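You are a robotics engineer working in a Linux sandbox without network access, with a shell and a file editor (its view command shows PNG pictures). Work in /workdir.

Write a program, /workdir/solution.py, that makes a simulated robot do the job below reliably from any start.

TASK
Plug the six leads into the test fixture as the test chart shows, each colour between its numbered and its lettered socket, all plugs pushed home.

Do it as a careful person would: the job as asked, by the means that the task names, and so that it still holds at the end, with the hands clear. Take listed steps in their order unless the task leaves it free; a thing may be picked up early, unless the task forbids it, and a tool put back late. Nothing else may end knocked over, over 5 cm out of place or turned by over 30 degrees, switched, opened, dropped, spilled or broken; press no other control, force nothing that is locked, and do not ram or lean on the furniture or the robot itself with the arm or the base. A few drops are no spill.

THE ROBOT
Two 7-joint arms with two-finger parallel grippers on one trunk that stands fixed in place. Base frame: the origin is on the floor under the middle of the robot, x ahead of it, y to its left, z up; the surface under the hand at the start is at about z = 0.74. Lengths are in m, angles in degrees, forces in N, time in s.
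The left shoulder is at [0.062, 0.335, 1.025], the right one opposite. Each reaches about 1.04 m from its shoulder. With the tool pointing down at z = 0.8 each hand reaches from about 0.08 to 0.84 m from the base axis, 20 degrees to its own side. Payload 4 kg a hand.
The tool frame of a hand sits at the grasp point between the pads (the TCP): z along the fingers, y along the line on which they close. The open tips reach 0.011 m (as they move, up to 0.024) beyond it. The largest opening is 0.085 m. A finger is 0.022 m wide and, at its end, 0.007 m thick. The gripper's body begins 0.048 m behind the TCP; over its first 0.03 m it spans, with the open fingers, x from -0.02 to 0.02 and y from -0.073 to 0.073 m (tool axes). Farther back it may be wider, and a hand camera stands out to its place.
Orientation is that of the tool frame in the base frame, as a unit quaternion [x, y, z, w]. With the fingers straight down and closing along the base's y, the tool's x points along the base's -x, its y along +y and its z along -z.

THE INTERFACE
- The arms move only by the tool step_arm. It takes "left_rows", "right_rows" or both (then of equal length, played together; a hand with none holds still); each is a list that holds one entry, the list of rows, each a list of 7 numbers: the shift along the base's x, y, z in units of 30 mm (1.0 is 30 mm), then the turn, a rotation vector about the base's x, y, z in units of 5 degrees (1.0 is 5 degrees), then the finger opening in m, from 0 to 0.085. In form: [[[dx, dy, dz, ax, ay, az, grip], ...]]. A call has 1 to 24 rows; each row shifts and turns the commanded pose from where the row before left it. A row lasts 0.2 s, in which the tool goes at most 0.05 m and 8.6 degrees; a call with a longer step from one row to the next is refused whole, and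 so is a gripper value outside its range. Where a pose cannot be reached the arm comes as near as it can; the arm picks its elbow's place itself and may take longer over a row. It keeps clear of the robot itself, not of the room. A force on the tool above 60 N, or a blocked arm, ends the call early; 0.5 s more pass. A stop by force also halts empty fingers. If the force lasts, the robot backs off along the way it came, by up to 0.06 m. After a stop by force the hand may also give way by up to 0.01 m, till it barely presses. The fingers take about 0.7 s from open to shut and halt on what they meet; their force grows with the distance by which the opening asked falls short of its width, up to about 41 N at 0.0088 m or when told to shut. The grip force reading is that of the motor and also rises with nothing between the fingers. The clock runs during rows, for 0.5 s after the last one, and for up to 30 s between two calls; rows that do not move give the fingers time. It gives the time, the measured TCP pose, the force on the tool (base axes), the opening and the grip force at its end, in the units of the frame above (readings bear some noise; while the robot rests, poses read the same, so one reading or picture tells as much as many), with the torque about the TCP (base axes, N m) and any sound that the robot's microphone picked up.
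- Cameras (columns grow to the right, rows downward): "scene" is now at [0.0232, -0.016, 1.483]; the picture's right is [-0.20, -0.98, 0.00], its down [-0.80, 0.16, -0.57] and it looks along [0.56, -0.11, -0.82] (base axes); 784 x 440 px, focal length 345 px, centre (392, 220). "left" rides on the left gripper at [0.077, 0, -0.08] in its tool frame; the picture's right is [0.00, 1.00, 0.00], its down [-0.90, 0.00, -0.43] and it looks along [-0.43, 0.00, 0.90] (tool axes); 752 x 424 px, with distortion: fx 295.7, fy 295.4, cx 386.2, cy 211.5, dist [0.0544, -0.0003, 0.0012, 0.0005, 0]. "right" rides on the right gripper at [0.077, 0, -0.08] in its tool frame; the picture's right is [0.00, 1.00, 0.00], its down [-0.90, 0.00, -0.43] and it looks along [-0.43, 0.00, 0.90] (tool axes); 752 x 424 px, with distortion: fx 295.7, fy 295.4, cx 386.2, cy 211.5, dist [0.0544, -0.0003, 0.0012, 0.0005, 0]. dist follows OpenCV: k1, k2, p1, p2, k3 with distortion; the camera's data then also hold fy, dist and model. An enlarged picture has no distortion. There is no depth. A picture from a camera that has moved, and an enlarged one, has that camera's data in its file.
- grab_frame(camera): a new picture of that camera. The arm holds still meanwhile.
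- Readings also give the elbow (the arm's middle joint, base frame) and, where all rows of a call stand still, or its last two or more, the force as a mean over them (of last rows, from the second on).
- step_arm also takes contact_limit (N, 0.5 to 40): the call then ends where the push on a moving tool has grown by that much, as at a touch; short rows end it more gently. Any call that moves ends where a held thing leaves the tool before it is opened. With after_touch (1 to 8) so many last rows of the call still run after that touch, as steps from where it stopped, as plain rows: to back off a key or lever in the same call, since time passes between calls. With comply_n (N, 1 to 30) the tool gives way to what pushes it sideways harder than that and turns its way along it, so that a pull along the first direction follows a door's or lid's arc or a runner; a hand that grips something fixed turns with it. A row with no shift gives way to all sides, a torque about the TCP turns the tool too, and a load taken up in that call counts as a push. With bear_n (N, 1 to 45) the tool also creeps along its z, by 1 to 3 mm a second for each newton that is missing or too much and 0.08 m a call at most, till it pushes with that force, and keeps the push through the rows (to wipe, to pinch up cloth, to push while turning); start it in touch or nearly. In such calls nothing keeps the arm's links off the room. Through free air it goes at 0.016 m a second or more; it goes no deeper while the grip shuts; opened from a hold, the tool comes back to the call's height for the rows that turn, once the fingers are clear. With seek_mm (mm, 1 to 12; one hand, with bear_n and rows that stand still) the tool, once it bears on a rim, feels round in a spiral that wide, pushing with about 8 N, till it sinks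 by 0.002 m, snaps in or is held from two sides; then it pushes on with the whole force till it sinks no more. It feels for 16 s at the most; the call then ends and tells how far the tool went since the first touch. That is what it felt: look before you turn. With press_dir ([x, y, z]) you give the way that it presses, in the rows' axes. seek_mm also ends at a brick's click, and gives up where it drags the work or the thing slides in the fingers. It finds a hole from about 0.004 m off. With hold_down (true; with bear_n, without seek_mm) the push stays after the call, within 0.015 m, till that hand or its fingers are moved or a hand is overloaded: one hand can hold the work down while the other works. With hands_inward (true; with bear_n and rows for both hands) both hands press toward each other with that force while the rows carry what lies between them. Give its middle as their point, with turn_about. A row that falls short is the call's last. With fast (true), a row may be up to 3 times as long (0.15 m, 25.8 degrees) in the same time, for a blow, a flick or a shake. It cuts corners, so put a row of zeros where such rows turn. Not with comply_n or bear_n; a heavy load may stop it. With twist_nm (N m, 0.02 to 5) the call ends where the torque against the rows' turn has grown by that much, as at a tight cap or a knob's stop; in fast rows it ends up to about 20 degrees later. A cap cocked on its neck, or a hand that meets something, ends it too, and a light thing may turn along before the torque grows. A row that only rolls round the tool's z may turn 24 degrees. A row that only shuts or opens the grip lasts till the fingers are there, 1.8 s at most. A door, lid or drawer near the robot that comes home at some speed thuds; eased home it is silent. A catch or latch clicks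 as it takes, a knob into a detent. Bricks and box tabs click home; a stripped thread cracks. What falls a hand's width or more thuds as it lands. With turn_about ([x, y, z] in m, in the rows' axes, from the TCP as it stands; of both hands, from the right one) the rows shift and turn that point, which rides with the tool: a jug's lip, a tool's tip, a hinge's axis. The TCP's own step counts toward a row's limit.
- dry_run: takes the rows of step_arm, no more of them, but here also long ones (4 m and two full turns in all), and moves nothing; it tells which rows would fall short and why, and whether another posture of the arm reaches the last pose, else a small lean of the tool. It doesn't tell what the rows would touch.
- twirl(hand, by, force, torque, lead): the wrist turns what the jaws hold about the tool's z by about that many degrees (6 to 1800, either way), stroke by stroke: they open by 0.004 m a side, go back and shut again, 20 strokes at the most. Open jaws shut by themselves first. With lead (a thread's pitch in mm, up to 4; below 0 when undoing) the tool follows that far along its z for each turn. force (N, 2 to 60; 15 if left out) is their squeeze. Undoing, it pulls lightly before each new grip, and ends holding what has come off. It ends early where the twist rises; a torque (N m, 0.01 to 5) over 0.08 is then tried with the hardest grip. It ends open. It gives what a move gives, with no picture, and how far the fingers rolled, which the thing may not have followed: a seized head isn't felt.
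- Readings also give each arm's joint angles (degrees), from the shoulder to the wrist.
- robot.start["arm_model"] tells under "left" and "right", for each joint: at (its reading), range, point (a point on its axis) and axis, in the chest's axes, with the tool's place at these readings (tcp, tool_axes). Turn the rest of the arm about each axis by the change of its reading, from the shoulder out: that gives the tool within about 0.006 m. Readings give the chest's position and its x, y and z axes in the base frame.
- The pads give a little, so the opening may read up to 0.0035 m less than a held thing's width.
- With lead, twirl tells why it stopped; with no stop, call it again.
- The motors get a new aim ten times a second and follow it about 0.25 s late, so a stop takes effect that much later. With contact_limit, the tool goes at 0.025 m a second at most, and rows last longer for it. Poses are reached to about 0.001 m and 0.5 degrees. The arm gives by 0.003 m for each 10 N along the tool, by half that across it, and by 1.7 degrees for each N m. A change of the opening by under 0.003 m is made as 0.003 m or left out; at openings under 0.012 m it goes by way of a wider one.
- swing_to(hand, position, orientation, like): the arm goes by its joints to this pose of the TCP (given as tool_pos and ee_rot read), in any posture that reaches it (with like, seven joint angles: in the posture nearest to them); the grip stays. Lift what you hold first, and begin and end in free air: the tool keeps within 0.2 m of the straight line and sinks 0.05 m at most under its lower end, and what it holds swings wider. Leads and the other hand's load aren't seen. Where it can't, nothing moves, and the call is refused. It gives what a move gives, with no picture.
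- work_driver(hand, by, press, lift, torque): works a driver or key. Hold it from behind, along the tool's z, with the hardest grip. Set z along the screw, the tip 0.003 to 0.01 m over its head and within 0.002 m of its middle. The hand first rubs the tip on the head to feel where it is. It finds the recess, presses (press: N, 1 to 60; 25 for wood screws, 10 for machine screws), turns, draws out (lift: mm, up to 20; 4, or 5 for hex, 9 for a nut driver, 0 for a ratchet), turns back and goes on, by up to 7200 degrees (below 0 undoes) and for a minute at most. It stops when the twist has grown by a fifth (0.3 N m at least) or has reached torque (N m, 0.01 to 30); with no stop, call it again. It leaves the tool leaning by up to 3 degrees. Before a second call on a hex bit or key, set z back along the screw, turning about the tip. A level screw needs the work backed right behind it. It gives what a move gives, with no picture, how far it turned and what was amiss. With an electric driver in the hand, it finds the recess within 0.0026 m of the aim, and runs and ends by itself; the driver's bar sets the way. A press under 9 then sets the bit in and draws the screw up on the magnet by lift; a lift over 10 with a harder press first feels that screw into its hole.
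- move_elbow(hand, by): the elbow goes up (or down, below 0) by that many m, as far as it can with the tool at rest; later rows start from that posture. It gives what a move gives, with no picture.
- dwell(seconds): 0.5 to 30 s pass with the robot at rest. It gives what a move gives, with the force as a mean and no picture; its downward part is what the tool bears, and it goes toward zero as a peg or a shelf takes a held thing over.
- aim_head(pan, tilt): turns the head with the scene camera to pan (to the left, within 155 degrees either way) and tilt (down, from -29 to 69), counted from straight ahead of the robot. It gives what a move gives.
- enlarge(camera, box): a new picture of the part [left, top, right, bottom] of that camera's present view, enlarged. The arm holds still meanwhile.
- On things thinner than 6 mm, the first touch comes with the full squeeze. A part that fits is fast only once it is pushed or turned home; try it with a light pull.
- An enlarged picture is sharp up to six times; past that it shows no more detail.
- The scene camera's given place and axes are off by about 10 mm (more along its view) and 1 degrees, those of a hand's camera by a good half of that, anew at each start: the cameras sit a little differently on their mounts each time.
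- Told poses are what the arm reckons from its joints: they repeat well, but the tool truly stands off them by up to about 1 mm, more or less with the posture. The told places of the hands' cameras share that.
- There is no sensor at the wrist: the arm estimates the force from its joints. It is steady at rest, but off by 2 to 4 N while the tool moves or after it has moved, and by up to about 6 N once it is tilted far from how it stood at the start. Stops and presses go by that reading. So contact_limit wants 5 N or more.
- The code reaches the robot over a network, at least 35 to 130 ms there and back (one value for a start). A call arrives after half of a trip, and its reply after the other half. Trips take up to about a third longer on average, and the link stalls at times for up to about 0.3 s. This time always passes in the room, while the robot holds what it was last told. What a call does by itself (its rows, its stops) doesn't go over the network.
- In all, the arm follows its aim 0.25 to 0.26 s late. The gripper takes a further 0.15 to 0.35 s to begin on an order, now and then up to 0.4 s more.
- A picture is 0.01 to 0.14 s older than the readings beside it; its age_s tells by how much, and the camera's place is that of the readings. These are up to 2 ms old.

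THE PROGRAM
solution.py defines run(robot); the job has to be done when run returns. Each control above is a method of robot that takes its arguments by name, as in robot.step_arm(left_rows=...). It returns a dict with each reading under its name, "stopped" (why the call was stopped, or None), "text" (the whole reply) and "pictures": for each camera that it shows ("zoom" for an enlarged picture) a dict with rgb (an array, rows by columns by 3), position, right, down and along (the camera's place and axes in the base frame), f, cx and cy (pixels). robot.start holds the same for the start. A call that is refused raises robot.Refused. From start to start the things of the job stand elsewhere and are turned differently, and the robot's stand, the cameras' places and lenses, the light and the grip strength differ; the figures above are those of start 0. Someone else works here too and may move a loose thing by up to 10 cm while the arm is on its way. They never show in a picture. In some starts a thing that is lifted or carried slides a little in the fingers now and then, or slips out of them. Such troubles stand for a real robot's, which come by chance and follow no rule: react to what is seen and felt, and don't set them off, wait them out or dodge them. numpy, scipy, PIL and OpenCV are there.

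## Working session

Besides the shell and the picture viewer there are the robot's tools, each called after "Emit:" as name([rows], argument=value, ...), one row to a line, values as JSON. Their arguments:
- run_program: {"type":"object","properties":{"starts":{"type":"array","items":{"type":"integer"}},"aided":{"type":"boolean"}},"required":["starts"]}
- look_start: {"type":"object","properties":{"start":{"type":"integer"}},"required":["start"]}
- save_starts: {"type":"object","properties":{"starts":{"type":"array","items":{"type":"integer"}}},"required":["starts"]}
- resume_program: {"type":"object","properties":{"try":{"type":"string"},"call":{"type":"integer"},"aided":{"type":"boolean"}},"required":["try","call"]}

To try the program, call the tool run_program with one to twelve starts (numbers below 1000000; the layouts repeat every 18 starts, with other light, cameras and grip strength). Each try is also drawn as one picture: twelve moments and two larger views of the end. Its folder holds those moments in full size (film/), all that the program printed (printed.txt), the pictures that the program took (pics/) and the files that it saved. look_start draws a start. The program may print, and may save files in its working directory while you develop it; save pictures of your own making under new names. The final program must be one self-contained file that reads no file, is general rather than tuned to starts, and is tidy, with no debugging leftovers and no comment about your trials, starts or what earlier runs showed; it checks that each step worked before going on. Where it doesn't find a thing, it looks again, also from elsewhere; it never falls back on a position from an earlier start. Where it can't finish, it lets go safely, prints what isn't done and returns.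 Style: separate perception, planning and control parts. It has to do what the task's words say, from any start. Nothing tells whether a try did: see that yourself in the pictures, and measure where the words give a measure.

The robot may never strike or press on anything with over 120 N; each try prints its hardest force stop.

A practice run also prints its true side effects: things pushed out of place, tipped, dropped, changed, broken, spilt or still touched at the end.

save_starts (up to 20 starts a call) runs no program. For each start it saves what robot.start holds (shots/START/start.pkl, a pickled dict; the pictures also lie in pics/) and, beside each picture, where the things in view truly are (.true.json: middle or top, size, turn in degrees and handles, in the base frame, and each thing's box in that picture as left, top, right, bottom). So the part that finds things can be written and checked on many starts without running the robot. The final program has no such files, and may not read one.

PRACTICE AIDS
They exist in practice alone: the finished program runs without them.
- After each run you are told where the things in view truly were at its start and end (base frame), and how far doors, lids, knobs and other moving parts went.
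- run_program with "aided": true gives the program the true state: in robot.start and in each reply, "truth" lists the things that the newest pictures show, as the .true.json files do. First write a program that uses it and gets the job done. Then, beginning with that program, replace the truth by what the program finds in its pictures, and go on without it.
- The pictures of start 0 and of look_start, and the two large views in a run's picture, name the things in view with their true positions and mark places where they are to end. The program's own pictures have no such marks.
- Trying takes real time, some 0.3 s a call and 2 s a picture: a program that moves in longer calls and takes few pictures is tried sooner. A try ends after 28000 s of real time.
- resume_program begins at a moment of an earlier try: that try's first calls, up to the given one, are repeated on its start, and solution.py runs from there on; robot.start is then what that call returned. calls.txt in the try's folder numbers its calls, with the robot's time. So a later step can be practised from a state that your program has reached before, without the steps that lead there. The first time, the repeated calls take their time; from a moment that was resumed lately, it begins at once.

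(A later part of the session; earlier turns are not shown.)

```bash
cd /workdir; cat src/10_model.py src/40_leads.py
```

```text
"""Plug the six test leads into the fixture as the test chart shows.

The parts, in order: the sizes of things, perception, planning, control, and the job itself.
Lengths are in m and angles in degrees; points are in the robot's base frame unless said otherwise.
"""
from collections import Counter, defaultdict
from contextlib import suppress
from dataclasses import dataclass, replace
from functools import cache, cached_property
from itertools import product

import cv2
import numpy as np
from scipy import ndimage
from scipy.cluster.vq import kmeans2
from scipy.optimize import least_squares, linear_sum_assignment
from scipy.spatial import ConvexHull
from scipy.spatial.transform import Rotation

# ======================================================================================
# Sizes and shapes
# ======================================================================================

COLOURS = ("red", "orange", "yellow", "blue", "white", "black")
TWO_PIN, BARREL = KINDS = ("two-pin", "barrel")
HANDS = ("left", "right")
SIDE, OTHER = {"left": 1, "right": -1}, {"left": "right", "right": "left"}
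UP = np.array([0.0, 0.0, 1.0])

# The fixture's frame: origin amid the row of sockets, x into the face, y to the left.
NUMBERS, LETTERS = "123456", "ABCDEF"
SOCKET_Y = dict(zip(NUMBERS + LETTERS, np.r_[0.265 - 0.045 * np.arange(6), -0.040 - 0.045 * np.arange(6)]))
PATCHES = np.array([[0.0, 0.9875 * y, -0.0005] for y in SOCKET_Y.values()])  # printed round the sockets
PATCH_SIZE = (0.0296, 0.0254)
PANEL_TINT = np.array([1.0, 1.01, 0.945])
SOCKET_HEIGHT = 0.05
FIXTURE_HALF_WIDTH, FIXTURE_DEPTH, FIXTURE_HEIGHT = 0.31, 0.11, 0.115
ROUGH_BENCH_Z = 0.74

# A plug's frame: origin amid its body, x toward the pins.
BODY_HALF_LENGTH, BODY_HALF_HEIGHT = 0.013, 0.0065
BODY_WIDTH = {TWO_PIN: 0.0194, BARREL: 0.013}
PIN_LENGTH = {TWO_PIN: 0.0105, BARREL: 0.0085}
SLEEVE_END = -0.023
CORD_RADIUS, CORD_LENGTH = 0.002, 0.55
HOME_X, PROUD_X = -0.013, -0.019  # a plug's origin in the fixture's frame: pushed home, and only set in
DROOP = 0.001  # of a plug that is only set in

FINGER_TIP = 0.024  # beyond the TCP, at the narrow openings used here
FINGER_HALF_WIDTH, FINGER_THICKNESS = 0.011, 0.007
WIDE_OPEN = 0.085


def axes(yaw=0.0, pitch=0.0, roll=0.0):
    """The axes of a thing that heads `yaw` to the left, with its nose raised by `pitch`."""
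    return Rotation.from_euler("ZYX", [yaw, -pitch, roll], degrees=True).as_matrix()


def wrap(angle):
    return (angle + 180.0) % 360.0 - 180.0


def bearing(vector):
    return np.degrees(np.arctan2(vector[1], vector[0]))


@dataclass(frozen=True, eq=False)
class Frame:
    """A place with a heading. For a hand: the middle of its finger tips, which point along -z."""
    origin: np.ndarray
    yaw: float = 0.0
    pitch: float = 0.0
    roll: float = 0.0

    @classmethod
    def of(cls, origin, matrix, near_yaw=0.0):
        yaw, nose_down, roll = Rotation.from_matrix(matrix).as_euler("ZYX", degrees=True)
        return cls(np.asarray(origin, float), near_yaw + wrap(yaw - near_yaw), -nose_down, roll)

    @cached_property
    def axes(self):
        return axes(self.yaw, self.pitch, self.roll)

    @property
    def angles(self):
        return np.array([self.yaw, self.pitch, self.roll])

    @property
    def inverse(self):
        return self.relate(Frame(np.zeros(3)))

    def outer(self, points):
        return self.origin + np.asarray(points, float) @ self.axes.T

    def inner(self, points):
        return (np.asarray(points, float) - self.origin) @ self.axes

    def carry(self, other):
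        """The frame `other`, given in this one, as seen from outside."""
        return Frame.of(self.outer(other.origin), self.axes @ other.axes, self.yaw + other.yaw)

    def relate(self, other):
        """The frame `other` as seen from this one."""
        return Frame.of(self.inner(other.origin), self.axes.T @ other.axes)

    def shifted(self, by):
        return replace(self, origin=self.origin + by)


def round_part(*rings, y=0.0):
    """Corner points of a turned part along x, from its (x, radius) rings."""
    turn = np.linspace(0, 2 * np.pi, 24, endpoint=False)
    return np.vstack([np.c_[np.full(24, x), y + r * np.cos(turn), r * np.sin(turn)] for x, r in rings])


def box_part(xs, ys, zs):
    return np.array(list(product(xs, ys, zs)), float)


def bevelled_body():
    half = np.array([BODY_HALF_LENGTH, BODY_WIDTH[TWO_PIN] / 2, BODY_HALF_HEIGHT])
    insets = [(0, 0.0017, 0.0012), (0.0012, 0, 0.0017), (0.0012, 0.0017, 0)]
    return np.vstack([box_part(*np.outer(half - inset, (-1, 1))) for inset in insets])


BODY = {TWO_PIN: bevelled_body(),
        BARREL: round_part((-0.013, 0.0057), (-0.012, 0.0065), (0.012, 0.0065), (0.013, 0.0057))}
PINS = {TWO_PIN: [round_part((0.013, 0.0014), (0.0235, 0.0014), y=y) for y in (-0.0045, 0.0045)],
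        BARREL: [round_part((0.013, 0.0026), (0.0215, 0.0024))]}
SLEEVE = round_part((-0.013, 0.0044), (SLEEVE_END, 0.003))
CORD_STUB = round_part((SLEEVE_END, CORD_RADIUS), (-0.036, CORD_RADIUS))


@dataclass(frozen=True, eq=False)
class Plug:
    colour: str
    kind: str
    frame: Frame
    quality: float = 1.0

    @property
    def name(self):
        return self.colour, self.kind

    @property
    def partner(self):
        """The name of the plug at the lead's other end."""
        return self.colour, KINDS[self.kind == TWO_PIN]

    @property
    def on_edge(self):
        """Whether it is rolled so far that fingers from above would shut on its broad sides."""
        return self.kind == TWO_PIN and 35 < self.frame.roll % 180 < 145


def as_held(plug, pose):
    """A plug in the frame of a hand whose fingers have shut on it, and so have centred and squared it."""
    frame = pose.relate(plug.frame)
    return replace(plug, frame=Frame(frame.origin * (1, 0, 1), 180.0 * round(frame.yaw / 180), frame.pitch, 90.0 * plug.on_edge))


class Setback(Exception):
    """A step did not work out; the text tells what was seen or felt."""



# ======================================================================================
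# Perception: the leads
# ======================================================================================

MAT = len(COLOURS)  # the share of the bench's green mat follows those of the colours
LYING_DOUBT = np.array([0.003, 0.003, 0.003, 5.0, 4.0, 3.0])
HELD_DOUBT = np.array([0.002, 0.001, 0.002, 0.5, 4.0, 0.01])


def colour_shares(rgb):
    """How surely each pixel has each lead's colour, and how surely it is the mat."""
    vivid = vivid_shares(rgb)
    plain = 1 - vivid.sum(-1).clip(0, 1)
    red, green, blue = np.moveaxis(cv2.GaussianBlur(rgb, (0, 0), 0.7), -1, 0)
    excess, light = green - 0.6 * red - 0.4 * blue, rgb.mean(-1)
    greenness = excess / (green + 5)
    surely_mat = (plain > 0.9) & (greenness > 0.06) & (light > 20)
    light = light / local_level(light, surely_mat, 75)
    mat = (ramp(greenness / local_level(greenness, surely_mat, 50), 0.38, 0.62) * ramp(blue / (green + 5), 1.05, 1.0)
           * ramp((excess + 2) / (ndimage.maximum_filter(excess * surely_mat, 5) + 2), 0.35, 0.6)
           * ramp(excess / local_level(excess, surely_mat, 30), 0.24, 0.36))  # black sides mirror the mat, but dimly
    bright = ramp(light, 0.95, 1.25)
    return np.float32(np.dstack([vivid, plain[..., None] * np.dstack([(1 - mat) * bright, (1 - mat) * (1 - bright), mat])]))


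def local_level(value, mask, percentile):
    """A percentile of the masked values round each pixel."""
    size = tuple(np.array(value.shape[::-1]) // 16 + 1)
    weight, total = (cv2.resize(np.float32(a), size, interpolation=cv2.INTER_AREA) for a in (mask, value * mask))
    if weight.max() <= 0.5:
        return np.full_like(value, max(value.mean(), 0.25))
    nearest = ndimage.distance_transform_edt(weight <= 0.5, return_distances=False, return_indices=True)
    level = ndimage.percentile_filter((total / np.maximum(weight, 0.5))[tuple(nearest)], percentile, 11)
    return cv2.resize(level, value.shape[::-1])


class Sight:
    """An enlarged view sorted into colours; the fixture and what lies off the mat are left blank."""

    def __init__(self, view, fixture, mat_edge=-np.inf):
        self.view = view
        self.shares = colour_shares(view.rgb)
        bench = bench_frame(fixture)
        x, y, _ = np.moveaxis(bench.inner(view.ground(bench.origin[2])), -1, 0)
        beyond = np.maximum(x - np.where(np.abs(y) < FIXTURE_HALF_WIDTH + 0.02, -0.003, 0.03), mat_edge - x)
        self.blank = beyond > 0
        self.shares[beyond > 0.01] = 0
        self.shares[self.blank, COLOURS.index("white"):] = 0

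    def share(self, colour):
        """How well each pixel suits a plug of this colour; glare turns black to white."""
        return self.shares[..., COLOURS.index(colour)] + 0.6 * (colour == "black") * self.shares[..., COLOURS.index("white")]

    def at(self, points):
        pixels = self.view.project(points)
        return look_up(self.shares, pixels) * self.view.shows(pixels)[..., None]


def plug_parts(kind):
    return [BODY[kind], SLEEVE, CORD_STUB]


def silhouette(plug, shape, to_cells, slack):
    """Weights for the inside of a plug's coloured parts and for a band round them; `slack` is 1 mm in cells."""
    def draw(parts):
        return fill_hulls(shape, [to_cells(plug.frame.outer(part)) for part in parts])

    whole = draw(plug_parts(plug.kind))
    band = grow(whole, 4 * slack) > grow(whole | draw(PINS[plug.kind]), slack)
    return np.float32(1 - grow(1 - whole, slack)), 1.5 * np.float32(band)


def spot_plugs(sight, sheet, colour):
    """The plugs of one colour that may lie on a sheet, each with how well its shape matches."""
    def evidence(grid):
        shares = sight.at(grid.points())
        own = shares[..., COLOURS.index(colour)]
        return own, own - 1.5 * shares[..., MAT]

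    bulk = cv2.GaussianBlur(evidence(sheet)[1], (0, 0), 0.003 / sheet.step)
    plugs = []
    for _ in range(6):
        _, peak, _, cell = cv2.minMaxLoc(bulk)
        if peak < 0.2:
            break
        cv2.circle(bulk, cell, int(0.014 / sheet.step), -1, cv2.FILLED)
        spot = Frame(sheet.point(cell))
        stencil, window, shifts = (Sheet.square(spot, half, 0.001) for half in (0.044, 0.058, 0.014))
        own, gain = evidence(window)

        def match(kind, yaw, roll):
            inside, band = silhouette(Plug(colour, kind, Frame(spot.origin, yaw, 0.0, roll)), stencil.shape,
                                      lambda points: stencil.cell(sight.view.cast(points, spot.origin[2])), 1)
            score = cv2.matchTemplate(gain, inside, cv2.TM_CCORR) - cv2.matchTemplate(own, band, cv2.TM_CCORR)
            _, best, _, shift = cv2.minMaxLoc(score / inside.sum())
            return Plug(colour, kind, Frame(shifts.point(shift), yaw), best - 0.1 * bool(roll))

        plugs += [max((match(kind, yaw, roll) for yaw in np.arange(-180.0, 180.0, 7.5)), key=lambda plug: plug.quality)
                  for kind, roll in ((BARREL, 0.0), (TWO_PIN, 0.0), (TWO_PIN, 90.0))]
    return plugs


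def surface_patches(kind, count=160):
    """Points spread over a plug's coloured parts, and for each its outward normal times the area that it stands for."""
    hulls = [ConvexHull(part) for part in plug_parts(kind)]
    corners = np.vstack([hull.points[hull.simplices] for hull in hulls])
    normals = np.vstack([hull.equations[:, :3] for hull in hulls])
    areas = np.linalg.norm(np.cross(*np.moveaxis(corners[:, 1:] - corners[:, :1], 1, 0)), axis=1) / 2
    random = np.random.default_rng(0)
    faces = random.choice(len(areas), 60 * count, p=areas / areas.sum())
    dots = np.c_[np.einsum("nc,nck->nk", random.dirichlet(np.ones(3), len(faces)), corners[faces]), 0.004 * normals[faces]]
    patches, members = kmeans2(dots, dots[:count], minit="matrix")
    return patches[:, :3], patches[:, 3:] / 0.004 * np.bincount(members)[:, None] * areas.sum() / len(dots)


SURFACE = {kind: surface_patches(kind) for kind in KINDS}


def search_plug(sights, plug, bench_z):
    """The plug turned any way up, and moved a little, so that it covers the most of its colour in all sights."""
    points, areas = SURFACE[plug.kind]
    corners = np.vstack([BODY[plug.kind], SLEEVE, *PINS[plug.kind]])
    pins = np.vstack([pin.mean(0) + box_part((0.0, 0.0015, 0.003), (0,), (0,)) for pin in PINS[plug.kind]])

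    def placed(states):
        turns = Rotation.from_euler("ZYX", states[:, 3:] * (1, -1, 1), degrees=True).as_matrix()
        return np.c_[states[:, :2], bench_z - (turns[:, 2] @ corners.T).min(1) + states[:, 2].clip(0)], turns

    def worth(states, blur):
        origins, turns = placed(states)
        total = -1000 * states[:, 2].clip(0) - 0.1 * np.abs(states[:, 4:]).sum(1)
        for sight in sights:
            def shown(image, dots):
                image = cv2.GaussianBlur(image, (0, 0), blur * sight.view.scale_at(plug.frame.origin))
                return look_up(image, sight.view.project(origins[:, None] + dots @ turns.transpose(0, 2, 1)))

            toward = sight.view.centre - plug.frame.origin
            facing = 1e6 * (toward / np.linalg.norm(toward) @ turns @ areas.T).clip(0)
            total += (facing * shown(sight.share(plug.colour) - 1.5 * sight.shares[..., MAT], points)).sum(1) / len(sights)
            total -= 40 * shown(sight.shares[..., MAT], pins).mean(1) / len(sights)
        return total

    random = np.random.default_rng(0)
    spread = np.array([0.006, 0.006, 0.006, 40.0, 25.0, 45.0 * (plug.kind == TWO_PIN)])
    states = np.r_[plug.frame.origin[:2], np.zeros(4)] + spread * random.normal(size=(4000, 6)) * (1, 1, 1, 9, 1, 1)
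    scores = worth(states, 0.0015)
    for kept, step in zip((400, 300, 200, 140, 100, 70, 50, 30, 20, 10, 5, 2, 1), 0.4 * 0.84 ** np.arange(13)):
        changes = step * spread * random.normal(size=(kept, 600 // kept + 5, 6))
        changes[:, 0] = 0
        tries = states[np.argsort(-scores)[:kept], None] + changes
        scores = worth(tries.reshape(-1, 6), 0.003 * step).reshape(kept, -1)
        states, scores = tries[np.arange(kept), scores.argmax(1)], scores.max(1)
    return replace(plug, frame=Frame.of(*(part[0] for part in placed(states))))


def best_ends(plugs, kinds):
    """The most convincing choice of at most one plug of each kind, no two in the same place."""
    def worth(choice):
        if len(choice) == 2 and np.linalg.norm(choice[0].frame.origin - choice[1].frame.origin) < 0.014:
            return -1.0
        return sum((plug.quality - 0.15) * BODY_WIDTH[plug.kind] for plug in choice)

    options = [[None] + [plug for plug in plugs if plug.kind == kind] for kind in kinds]
    return max(([plug for plug in choice if plug] for choice in product(*options)), key=worth)


def outline(view, plug):
    """Points of a plug that lie on its outline in a view, and the outline's outward normals there."""
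    parts = plug_parts(plug.kind) + PINS[plug.kind]
    pixels = [view.project(plug.frame.outer(part)) for part in parts]
    points, normals = [], []
    for index in (0, 1):
        order = cv2.convexHull(np.float32(pixels[index]), returnPoints=False).ravel()
        order = np.r_[order, order[0]]
        sides = np.diff(pixels[index][order], axis=0)
        lengths = np.linalg.norm(sides, axis=1)
        place = np.interp(np.arange(0, lengths.sum() - 1, 3.0), np.r_[0, lengths.cumsum()], np.arange(len(order)))
        side, share = place.astype(int), place[:, None] % 1
        on_rim = parts[index][order[side]] * (1 - share) + parts[index][order[side + 1]] * share
        others = grow(fill_hulls(view.size[::-1], pixels[:index] + pixels[index + 1:]), 2)
        free = look_up(others, view.project(plug.frame.outer(on_rim))[None])[0] == 0
        points.append(on_rim[free])
        normals.append((sides[:, ::-1] * (1, -1) / lengths[:, None])[side][free])
    return np.vstack(points), np.vstack(normals)


def find_edges(sight, plug, search):
    """Where, near a plug's outline, its colour gives way to the mat: (plug points, normals, pixels)."""
    points, normals = outline(sight.view, plug)
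    pixels = sight.view.project(plug.frame.outer(points))
    span = search * sight.view.scale_at(plug.frame.origin)
    offsets = np.arange(-span - 6, span + 3, 0.5)
    probes = pixels[:, None] + offsets[:, None] * normals[:, None]
    shares = look_up(sight.shares, probes)
    rise = ndimage.correlate1d(shares[..., MAT], np.r_[-np.arange(1, 5), 0, np.arange(4, 0, -1)] / 10, mode="nearest")
    behind = ndimage.correlate1d(look_up(sight.share(plug.colour), probes), np.r_[np.ones(12), np.zeros(13)] / 12)
    strength = rise * ramp(behind, 0.1, 0.3) * sight.view.shows(probes) * (np.abs(offsets) <= span)
    best = (strength - 0.2 * np.abs(offsets) / span).argmax(-1)
    found = strength[np.arange(len(best)), best] > 0.45
    return points[found], normals[found], (pixels + offsets[best, None] * normals)[found]


def fit_plug(sights, plug, doubt):
    """The plug moved so that its outline fits all sights; `doubt` is how far off its place and angles may be."""
    def moved(state):
        change = state[:6] * doubt
        return replace(plug, frame=Frame(plug.frame.outer(change[:3]), *(plug.frame.angles + change[3:])))

    def errors(state):
        frame = moved(state).frame
        gaps = [((pixels - sight.view.project(frame.outer(points))) * normals).sum(-1) - state[6]
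                for sight, (points, normals, pixels) in zip(sights, edges)]
        gaps = np.concatenate(gaps)
        return np.r_[0.3 * np.sign(gaps) * np.sqrt(4 * np.log1p(gaps ** 2 / 4)), state]

    state = np.zeros(7)  # the last is how many pixels the colour bleeds past the outline
    for search in (0.006, 0.004, 0.0025, 0.0015, 0.001):
        edges = [find_edges(sight, moved(state), search) for sight in sights]
        state = least_squares(errors, state, max_nfev=15).x
    plug = moved(state)
    return replace(plug, quality=np.mean([max(shape_match(sight, plug), -0.2) for sight in sights]))


def shape_match(sight, plug, strict=True):
    """Near 1 where a plug's colour fills its silhouette and, if `strict`, no more."""
    slack = round(0.001 * sight.view.scale_at(plug.frame.origin))
    inside, band = silhouette(plug, sight.blank.shape, sight.view.project, slack)
    filled = (inside * (sight.share(plug.colour) - 1.5 * sight.shares[..., MAT])).sum()
    return (filled - strict * (band * sight.shares[..., COLOURS.index(plug.colour)]).sum()) / max(inside.sum(), 1)


def confirm_plug(sight, plug, doubt, tolerance):
    """The plug as a single sight shows it between the fingers; None unless that is about where it is expected."""
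    seen = fit_plug([sight], plug, doubt)
    off = np.linalg.norm(np.diff(sight.view.project([seen.frame.origin, plug.frame.origin]), axis=0))
    in_place = off < tolerance * sight.view.scale_at(seen.frame.origin) and shape_match(sight, seen, strict=False) > 0.15
    return seen if in_place else None


def gap_under(plug, bench_z):
    return plug.frame.outer(np.vstack([BODY[plug.kind], *PINS[plug.kind]]))[:, 2].min() - bench_z


def measure_plug(sights, plug, kinds, bench_z):
    """The plug of one of these kinds that close sights show about where `plug` is expected, or None."""
    def worth(found):
        return (found.quality - 8 * np.hypot(*(found.frame.origin - plug.frame.origin)[:2]) + 0.05 * (found.kind == plug.kind)
                - 0.04 * (np.abs(wrap(2 * found.frame.angles[1:])).max() > 10) - 0.1 * ramp(gap_under(found, bench_z), 0.001, 0.004))

    sheet = Sheet.square(Frame(np.r_[plug.frame.origin[:2], bench_z + BODY_HALF_HEIGHT]), 0.03, 0.001)
    spots = [spot for sight in sights[:2] for spot in spot_plugs(sight, sheet, plug.colour) if spot.kind in kinds]
    if not spots:
        return None
    spot = max(spots, key=worth)
    found = fit_plug(sights, spot, LYING_DOUBT)
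    if found.quality < 0.88 or found.kind != plug.kind or gap_under(found, bench_z) > 0.0015:
        turned = [fit_plug(sights, search_plug(sights, replace(spot, kind=kind), bench_z), LYING_DOUBT) for kind in kinds]
        found = max(found, *turned, key=worth)
    return settled(found, bench_z) if found.quality > 0.3 else None


def cord_on(sight, plug):
    """Whether another lead's cord lies on the body of a held plug. White and black may be mere glare and shadow."""
    body = 1 - grow(1 - fill_hulls(sight.blank.shape, [sight.view.project(plug.frame.outer(BODY[plug.kind]))]), 6)
    return any((sight.share(colour) * body).sum() > 0.17 * body.sum() for colour in HUES if colour != plug.colour)


def settled(plug, bench_z):
    """A measured plug, taken to lie flat on the bench as far as it does not clearly lie otherwise."""
    frame = plug.frame
    pitch = frame.pitch * ramp(abs(frame.pitch), 2, 4)
    roll = wrap(2 * frame.roll) / 2
    roll *= ramp(abs(roll), 5, 9) * (plug.kind == TWO_PIN)
    plug = replace(plug, frame=Frame(frame.origin, frame.yaw, pitch, roll))
    gap = gap_under(plug, bench_z)
    return replace(plug, frame=plug.frame.shifted(-gap * ramp(gap, 0.003, 0.0015) * UP))
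```

```bash
cd /workdir; cat src/70_job.py
```

```text
# ======================================================================================
# Control: one hand at work
# ======================================================================================

SET_IN_FORCE, PUSH_FORCE = 16.0, {TWO_PIN: 31.0, BARREL: 25.0}
PUSHES = [(0.8, 0, 0), (1, 0, 0), (1, 0, 0.001), (1, 0, -0.001), (1.1, 0.001, 0), (1.1, -0.001, 0)]  # strength, y, z


class Hand:
    """An arm with its camera. `fixture` is where this arm, with its own small errors, finds the fixture."""

    def __init__(self, robot, name):
        self.name, self.arm, self.reach = name, Arm(robot, name), Reach(robot.start, name)
        self.camera = Camera(robot, name, self.arm)
        self.fixture = None

    def park(self):
        self.arm.swing(park_pose(self.name), PARK_POSTURE)

    def retire(self):
        self.arm.try_move(park_pose(self.name), step=0.046, turn=8.4)
        self.park()

    def calibrate(self, fixture):
        for _ in range(3):
            pictures = []
            for pose in calibration_poses(self.reach, fixture):
                self.arm.try_move(pose)
                self.arm.hold_still(1)
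                pictures.append(self.camera.look().picture)
            mount, found, error = calibrate(pictures, fixture, [0.015, 0.015, 0.003, 1.5])
            if error < 1.5:
                self.camera.mount, self.fixture = mount, found
                self.camera.balance = colour_balance(View(pictures[0], mount), found)
                return
            fixture = fixture.shifted(np.array([-0.02, 0.0, 0.01]))
        raise Setback(f"the {self.name} camera does not make out the sockets")

    def sight(self, point, half, mat_edge=-np.inf):
        return Sight(self.camera.look_at(point + box_part((-half, half), (-half, half), (0,))), self.fixture, mat_edge)

    def scan(self, mat_edge):
        """Sights of this hand's side of the bench."""
        sights = []
        for x, y in ((-0.09, 0.45), (-0.09, 0.25), (-0.09, 0.05), (-0.26, 0.05), (-0.26, 0.25), (-0.26, 0.45)):
            target = bench_frame(self.fixture).outer([x, self.reach.side * y, 0])
            for pose in close_look_poses(self.reach, self.fixture, target)[-1:]:
                self.arm.try_move(pose)
                self.arm.hold_still(1)
                sights.append(self.sight(target, 0.12, mat_edge))
        return sights

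    def inspect(self, plug, kinds):
        """Looks at a plug from close by: which of these kinds it is, where exactly it lies, and what lies round it."""
        sights = []
        middle = plug.frame.outer([-0.015, 0, 0])
        for pose in close_look_poses(self.reach, self.fixture, middle, turn_along(self.reach, self.fixture, plug)):
            self.arm.try_move(pose)
            self.arm.hold_still(1)
            sights.append(self.sight(middle, 0.075))
        bench_z = bench_frame(self.fixture).origin[2]
        plug = measure_plug(sights, plug, kinds, bench_z) if len(sights) > 1 else None
        if plug is None:
            raise Setback("it was not seen from close by")
        return plug, find_clutter(sights, plug, bench_z)

    def approach(self, grasp, above):
        """Brings the open fingers to just over a grasp."""
        arm = self.arm
        arm.set_grip(grasp.opening)
        path = [replace(above, origin=np.r_[above.origin[:2], max(above.origin[2], arm.aim.origin[2])]), above]
        if not arm.can_follow(*path, grasp.landing, grasp.pose):
            raise Setback("the arm cannot follow the way to it")
        arm.move(*path)
        arm.lower_to(grasp.landing.shifted((0.02 - grasp.entry[2]) * UP))
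        if any(grasp.entry):
            arm.move(grasp.landing, grasp.pose.shifted(grasp.entry[2] * UP), step=0.005, contact_limit=TOUCH)

    def grip(self, grasp):
        self.arm.set_grip(0.0)
        opening = self.arm.opening
        if not grasp.widths[0] < opening < grasp.widths[1]:
            self.arm.set_grip(grasp.opening)
            raise Setback(f"the fingers shut to {1000 * opening:.1f} mm")

    def take(self, plug, grasp):
        """Grips a plug that lies under the fingers. Gives the plug as it sits in the hand's frame."""
        doubt = LYING_DOUBT * [1, 1, 1, 1, 0.01, 0.01]
        if not (grasp.by_cord or confirm_plug(self.sight(plug.frame.origin, 0.03), plug, doubt, 0.003)):
            raise Setback("it has moved")
        self.arm.lower_to(grasp.pose)
        held = as_held(plug, self.arm.pose)
        self.grip(grasp)
        return held

    def carry(self, *poses):
        """Moves gently; makes sure that a held plug stays in the fingers and that no cord is pulled taut."""
        opening = self.arm.opening
        for _ in range(2):
            arrived = self.arm.gets_to(*poses, step=0.025, turn=7.0, contact_limit=TOUCH)
            if self.arm.opening < opening - 0.003:
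                raise Setback("it slipped in the fingers")
            if arrived:
                return
            self.give_slack()
        raise Setback(f"something holds the {self.name} hand back")

    def give_slack(self):
        """Moves toward the middle of the sockets, which slackens any plugged-in cord that clings to a finger."""
        way = (np.array([-0.07, 0.0, 0.0]) - self.fixture.inner(self.arm.pose.origin)) * (1, 1, 0)
        if way[0] > 0.01:
            way *= min(1.0, 0.05 / np.linalg.norm(way))
            self.arm.try_move(self.arm.pose.shifted(self.fixture.axes @ way), step=0.012, contact_limit=TOUCH)

    def look_at_held(self, held):
        expected = replace(held, frame=self.arm.pose.carry(held.frame))
        return self.sight(expected.frame.outer([-0.004, 0, 0]), 0.035), expected

    def check_held(self, held, strict):
        """Looks how a plug sits in the fingers. Only its place to the side can be measured finely."""
        sight, expected = self.look_at_held(held)
        seen = confirm_plug(sight, expected, HELD_DOUBT, 0.004)
        if seen:
            aside = np.clip(expected.frame.inner(seen.frame.origin)[1], -0.0015, 0.0015)
            return replace(held, frame=held.frame.shifted(aside * held.frame.axes[:, 1]))
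        if strict:
            raise Setback("it does not sit in the fingers as it was taken")
        return held

    def lay_down(self, pose, opening):
        if self.arm.aim.origin[2] > pose.origin[2] + 0.03:
            self.arm.try_move(pose.shifted(0.02 * UP), step=0.02)
        self.arm.try_move(pose.shifted(0.001 * UP), step=0.005, contact_limit=TOUCH)
        self.arm.set_grip(opening)

    def plug_in(self, held, seat):
        """Sets a held plug into its socket, pushes, and lets go. Tells whether it snapped home."""
        arm, ahead = self.arm, self.fixture.axes[:, 0]
        home = self.fixture.carry(seat).carry(held.frame.inverse)
        mouth = home.shifted(-PIN_LENGTH[held.kind] * ahead)

        def entered(depth):
            return arm.snapped or (arm.pose.origin - mouth.origin) @ ahead > depth

        self.carry(mouth.shifted(0.035 * UP - 0.007 * ahead), mouth.shifted(-0.007 * ahead))
        off = arm.aim.origin - arm.pose.origin
        arm.snapped, arm.idle_force = False, arm.force
        arm.try_move(mouth.shifted(0.008 * ahead + off * ramp(np.abs(off), 0.0004, 0.001)), step=0.003)
        arm.push(ahead, home, SET_IN_FORCE)
        lines = [home]
        if not entered(0.3 * PIN_LENGTH[held.kind]):
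            arm.ease_off(ahead)
            arm.hold_still(6, bear_n=14, seek_mm=5, press_dir=ahead.tolist())
            arm.aim = arm.pose
            aside = self.fixture.axes @ (self.fixture.axes.T @ (arm.pose.origin - home.origin) * (0, 1, 1))
            lines.append(home.shifted(aside))
            if not entered(0.0023):
                raise Setback("it did not find the socket")
            if not arm.snapped:
                arm.try_move(arm.pose.shifted(-aside), step=0.002)
        for line in lines:
            if not arm.snapped and not entered(PIN_LENGTH[held.kind] + 0.002):
                self.push_home(line, PUSH_FORCE[held.kind])
        arm.ease_off(ahead)
        arm.set_grip(BODY_WIDTH[held.kind] + 0.01)
        return arm.snapped

    def push_home(self, home, force):
        """Pushes until the plug snaps or slides in the fingers. Each new push allows for how the arm gave way sideways."""
        arm, ahead = self.arm, self.fixture.axes[:, 0]
        furthest = home.shifted(0.003 * ahead)
        for count, (strength, y, z) in enumerate(PUSHES):
            if count:
                give = self.fixture.axes.T @ (arm.pose.origin - arm.aim.origin)
                depth = (arm.pose.origin - home.origin) @ ahead
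                offset = np.r_[depth, np.clip((y, z) - give[1:], -0.0024, 0.0024)]
                arm.try_move(home.shifted(self.fixture.axes @ offset), step=0.006)
            arm.push(ahead, furthest, strength * force)
            if arm.snapped or (furthest.origin - arm.pose.origin) @ ahead <= 0:
                break
        arm.ease_off(ahead)

    def press_home(self, grasp, force):
        """Grips a plug that stands proud of its socket, and pushes. Tells whether it snapped home."""
        arm = self.arm
        arm.lower_to(grasp.pose)
        arm.snapped, arm.idle_force = False, arm.force
        self.grip(grasp)
        self.push_home(grasp.pose.shifted((HOME_X - PROUD_X + 0.001) * self.fixture.axes[:, 0] + DROOP * UP), force)
        return arm.snapped


# ======================================================================================
# The job
# ======================================================================================

MOST_TURNS, MOST_SETBACKS = 60, 12
TIP_OVER = 42.0  # by how much a plug that stands on its edge is rolled before it is let go


class Job:
    def __init__(self, robot):
        self.robot = robot
        self.hands = {name: Hand(robot, name) for name in HANDS}
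        self.head = Camera(robot, "scene")
        self.fixture = self.planner = self.mat_edge = self.unused_face = self.at_work = self.just_freed = None
        self.seated, self.setbacks, self.shifts, self.tried = {}, Counter(), Counter(), defaultdict(list)

    def prepare(self):
        for hand in self.hands.values():
            hand.park()
        self.locate_fixture()
        for hand in self.hands.values():
            hand.calibrate(self.fixture)
            self.fixture = hand.fixture
            hand.retire()
        found = [hand.fixture for hand in self.hands.values()]
        self.fixture = Frame(np.mean([frame.origin for frame in found], axis=0), np.mean([frame.yaw for frame in found]))
        chart = self.look_at_chart()
        self.locate_fixture()
        self.mat_edge = find_mat_edge(self.bench_sight((-0.5, -0.1), (-0.4, 0.4)), self.fixture)
        self.unused_face = self.face_view()
        self.planner = Planner({name: hand.reach for name, hand in self.hands.items()}, self.fixture, chart, self.seated)

    def locate_fixture(self):
        """Finds the fixture with the head camera and takes that camera's bearings on it."""
        for y in (0.0, 0.3, -0.3):
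            rough = self.fixture or find_fixture(self.head.turn_to(np.array([0.6, y, ROUGH_BENCH_Z])))
            if rough is None:
                continue
            self.head.turn_to(rough.outer([-0.1, y / 3, 0]))
            view = self.head.look_at(rough.outer(box_part((0,), (-0.38, 0.38), (-0.06, 0.06))))
            doubt = [0.0005, 0.0005, 0.0005, 0.1] if self.fixture else [0.03, 0.03, 0.003, 3.0]
            mount, fixture, error = calibrate([view.picture], rough, doubt)
            if error < 1.5:
                self.head.mount, self.fixture = mount, fixture
                self.head.balance = colour_balance(View(view.picture, mount), fixture)
                return
        raise Setback("the test fixture was not found")

    def look_at_chart(self):
        for y, half in ((0.0, 0.38), (0.0, 0.28), (0.2, 0.3), (-0.2, 0.3), (0.0, 0.5)):
            self.head.turn_to(self.fixture.outer([0.22, y, 0.2]))
            with suppress(Setback):
                return read_chart(self.head.look_at(self.fixture.outer(box_part((0.22,), (y - half, y + half), (0.0, 0.42)))))
        raise Setback("the test chart could not be read")

    def bench_sight(self, xs, ys):
        view = self.head.look_at(bench_frame(self.fixture).outer(box_part(xs, ys, (0,))))
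        return Sight(view, self.fixture, self.mat_edge or -np.inf)

    def face_view(self):
        return self.head.look_at(self.fixture.outer(box_part((0, -0.04), (-0.3, 0.3), (-0.05, 0.05))))

    def check_sockets(self):
        """Looks which plugs are still in their sockets, and which of them stand proud."""
        view = self.face_view()
        for name in list(self.seated):
            state = socket_state(view, self.unused_face, self.fixture, self.planner.chart[name])
            if state == EMPTY:
                del self.seated[name]
            elif state == PROUD and self.setbacks[name] < MOST_SETBACKS:
                self.seated[name] = PROUD

    def survey(self):
        """Finds the loose plugs with the head camera, and with the hands' cameras if that misses one."""
        wanted = set(self.planner.chart) - set(self.seated)
        sights = [self.bench_sight((self.mat_edge - 0.04, 0.01), ys) for ys in ((-0.04, 0.52), (-0.52, 0.04))]
        layout = Layout(sights, self.fixture, self.mat_edge, wanted)
        for hand in self.hands.values():
            if wanted - set(layout.plugs):
                self.at_work = hand
                layout.add_plugs(hand.scan(self.mat_edge), wanted - set(layout.plugs))
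                self.withdraw()
        return layout

    def next_plug(self, layout):
        """The plug to deal with next, and whether it is only to be laid out of its partner's way."""
        def rank(plug):
            return order.trouble(plug.name) + 0.5 * max(self.setbacks[plug.name] - 1, 0) - 1.5 * (plug.name == self.just_freed)

        order = Order(self.planner, layout)
        proud = [self.planner.set_in(name, self.fixture) for name, state in self.seated.items() if state == PROUD]
        loose = sorted(layout.plugs.values(), key=rank)
        plug = next((plug for plug in proud + loose if self.setbacks[plug.name] < MOST_SETBACKS), None)
        other = layout.plugs.get(plug.partner) if plug in loose else None
        if other and self.attempts(other) < 4 and self.planner.in_the_way(other, layout):
            return other, True
        return plug, False

    def attempts(self, plug):
        return self.setbacks[plug.name] + self.shifts[plug.name]

    def work(self):
        for _ in range(MOST_TURNS):
            self.check_sockets()
            layout = self.survey()
            plug, aside = self.next_plug(layout)
            if plug is None:
                return
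            self.just_freed = None
            try:
                if plug.name in self.seated:
                    self.press_home(plug.name, layout)
                else:
                    self.handle(plug, layout, aside)
                    self.just_freed = None if aside else plug.name
            except (Setback, self.robot.Refused) as setback:
                print(f"{plug.colour} {plug.kind} plug: {setback}")
                self.setbacks[plug.name] += 1
            self.withdraw()

    def choose_hand(self, plug, aside=False):
        """The hand for a plug: the one at work if that will do; after setbacks they take turns."""
        names = self.planner.hands_for(plug, aside)
        if not (self.at_work and self.at_work.name in names):
            self.withdraw()
            self.at_work = self.hands[names[self.setbacks[plug.name] % len(names)]]
        return self.at_work

    def inspect(self, plug, aside):
        """Looks at a plug from close by, and again with the other hand if that one turns out to suit it better."""
        kinds = [kind for kind in KINDS if (plug.colour, kind) not in self.seated]
        hand = self.choose_hand(plug, aside)
        plug, clutter = hand.inspect(plug, kinds)
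        if self.choose_hand(plug, aside) is not hand:
            plug, clutter = self.at_work.inspect(plug, kinds)
        return self.at_work, plug, clutter

    def handle(self, plug, layout, aside):
        """Plugs a plug in, or else moves it to where that can be done."""
        planner = self.planner
        hand, plug, clutter = self.inspect(plug, aside)
        attempts, tried = self.attempts(plug), self.tried[plug.name]
        plugging = None if aside else planner.freest(hand.name, planner.ways_in(hand.name, plug), clutter, tried)
        direct = plugging is not None and hindrance(plugging, clutter) < 14 + 6 * attempts and attempts % 5 < 4
        shifting = planner.workable(hand.name, shifting_grasps(plug) + cord_grasps(clutter.cord))
        grasp = plugging if direct else planner.freest(hand.name, shifting, clutter, tried)
        if grasp is None:
            raise Setback("there is no way to take it")
        tried.append(grasp)
        self.setbacks[plug.name] += not direct and self.shifts[plug.name] > 1
        self.shifts[plug.name] += not direct
        only_drawn = grasp.by_cord or (plugging is not None and not direct and attempts % 5 < 3)
        drawn = planner.way_out(hand.name, plug, grasp, clutter, only_drawn)
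        hand.approach(grasp, planner.raised(grasp.landing))
        held = hand.take(plug, grasp)
        try:
            hand.carry(grasp.pose.shifted(SKIM_HEIGHT * UP), drawn)
            if not only_drawn:
                hand.carry(planner.raised(drawn))
            if only_drawn or (attempts < 6 and cord_on(*hand.look_at_held(held))):
                hand.lay_down(drawn.shifted(-SKIM_HEIGHT * UP), grasp.opening)
            elif direct:
                if held.on_edge:
                    hand, held, grasp = self.hand_over(hand, held)
                hand.carry(planner.showing_pose(hand.name, plug.name))
                snapped = hand.plug_in(hand.check_held(held, attempts < 4), planner.seat(plug.name))
                self.seated[plug.name] = HOME if snapped else PROUD
        finally:
            if hand.arm.grip == 0:
                self.put_down(hand, held, grasp, layout)
        if self.seated.get(plug.name) == PROUD:
            self.press_home(plug.name, layout)

    def hand_over(self, giver, held):
        """Passes a plug that is held on edge to the other hand, in which it lies flat. Gives that hand, plug and grasp."""
        taker = self.hands[OTHER[giver.name]]
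        grasp = self.planner.taking_grasp(taker.name, held.name)
        standby = grasp.pose.shifted(0.1 * grasp.pose.axes[:, 2])
        giver.carry(self.planner.giving_pose(giver.name, held))
        taker.arm.set_grip(grasp.opening)
        leaving = taker
        try:
            taker.arm.move(standby)
            taker.arm.move(grasp.pose, step=0.01, contact_limit=TOUCH)
            offered = giver.arm.pose.carry(held.frame)
            held = as_held(replace(held, frame=replace(offered, roll=0.0)), taker.arm.pose)
            taker.grip(grasp)
            giver.arm.set_grip(giver.arm.opening + 0.008)
            self.at_work, leaving = taker, giver
        finally:
            leaving.arm.try_move(leaving.arm.pose.shifted(0.1 * leaving.arm.pose.axes[:, 2]), step=0.02)
            leaving.retire()
        return taker, held, grasp

    def press_home(self, name, layout):
        """Takes fresh grips on a plug that stands proud and pushes it home, or else takes it out again."""
        del self.seated[name]
        hand = self.choose_hand(self.planner.set_in(name, self.fixture))
        plug = self.planner.set_in(name, hand.fixture)
        grasps = [grasp for choice in (shoulder_grasps, pressing_grasps)
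                  for grasp in list(self.planner.ways_in(hand.name, plug, choice(plug)))[:1]]
        self.seated[name] = PROUD
        if not grasps:
            raise Setback("there is no way to take it")
        for grasp in grasps:
            hand.approach(grasp, self.planner.raised(grasp.pose))
            if hand.press_home(grasp, 1.3 * PUSH_FORCE[plug.kind]):
                self.seated[name] = HOME
                hand.arm.set_grip(grasp.opening)
                return
        del self.seated[name]
        self.put_down(hand, as_held(plug, grasp.pose), grasp, layout)
        raise Setback("it did not snap home")

    def put_down(self, hand, held, grasp, layout):
        arm = hand.arm
        arm.aim = arm.pose
        if self.fixture.inner(arm.pose.origin)[0] > -0.06:
            arm.try_move(arm.pose.shifted(-0.035 * self.fixture.axes[:, 0]), step=0.01)
        if arm.opening > 0.001:
            with suppress(Setback):
                hand.carry(self.planner.raised(arm.aim))
                plug = replace(held, frame=arm.pose.carry(held.frame))
                tip_over = TIP_OVER * (-1) ** self.shifts[plug.name]
                places = self.planner.resting_places(plug, layout, 0.05 * np.clip(self.shifts[plug.name] - 1, 0, 3))
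                pose = self.planner.resting_pose(hand.name, plug, replace(grasp, pose=arm.pose), places, tip_over) or grasp.pose
                hand.carry(self.planner.raised(pose))
                hand.lay_down(pose, grasp.opening + 0.004)
        if arm.grip == 0:
            hand.lay_down(self.planner.raised(arm.aim, 0.015), grasp.opening + 0.004)

    def withdraw(self):
        """Takes the hand at work up and out of the head camera's view."""
        hand, self.at_work = self.at_work, None
        if hand is None:
            return
        arm = hand.arm
        arm.aim = arm.pose
        for _ in range(3):
            if self.planner.bench.inner(arm.pose.origin)[2] < 0.18:
                back = -0.004 * self.fixture.axes[:, 0] * (self.fixture.inner(arm.pose.origin)[0] > -0.08)
                with suppress(Setback):
                    hand.carry(arm.pose.shifted(0.02 * UP + back), self.planner.raised(arm.pose.shifted(4 * back), 0.2))
        hand.retire()


def run(robot):
    job = Job(robot)
    try:
        job.prepare()
        job.work()
    except (Setback, robot.Refused) as setback:
        print(f"Stopped: {setback}")
    left = [f"{colour} {kind}" for colour, kind in product(COLOURS, KINDS) if job.seated.get((colour, kind)) != HOME]
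    print("Not plugged in: " + ", ".join(left) if left else "All twelve plugs are home.")
```

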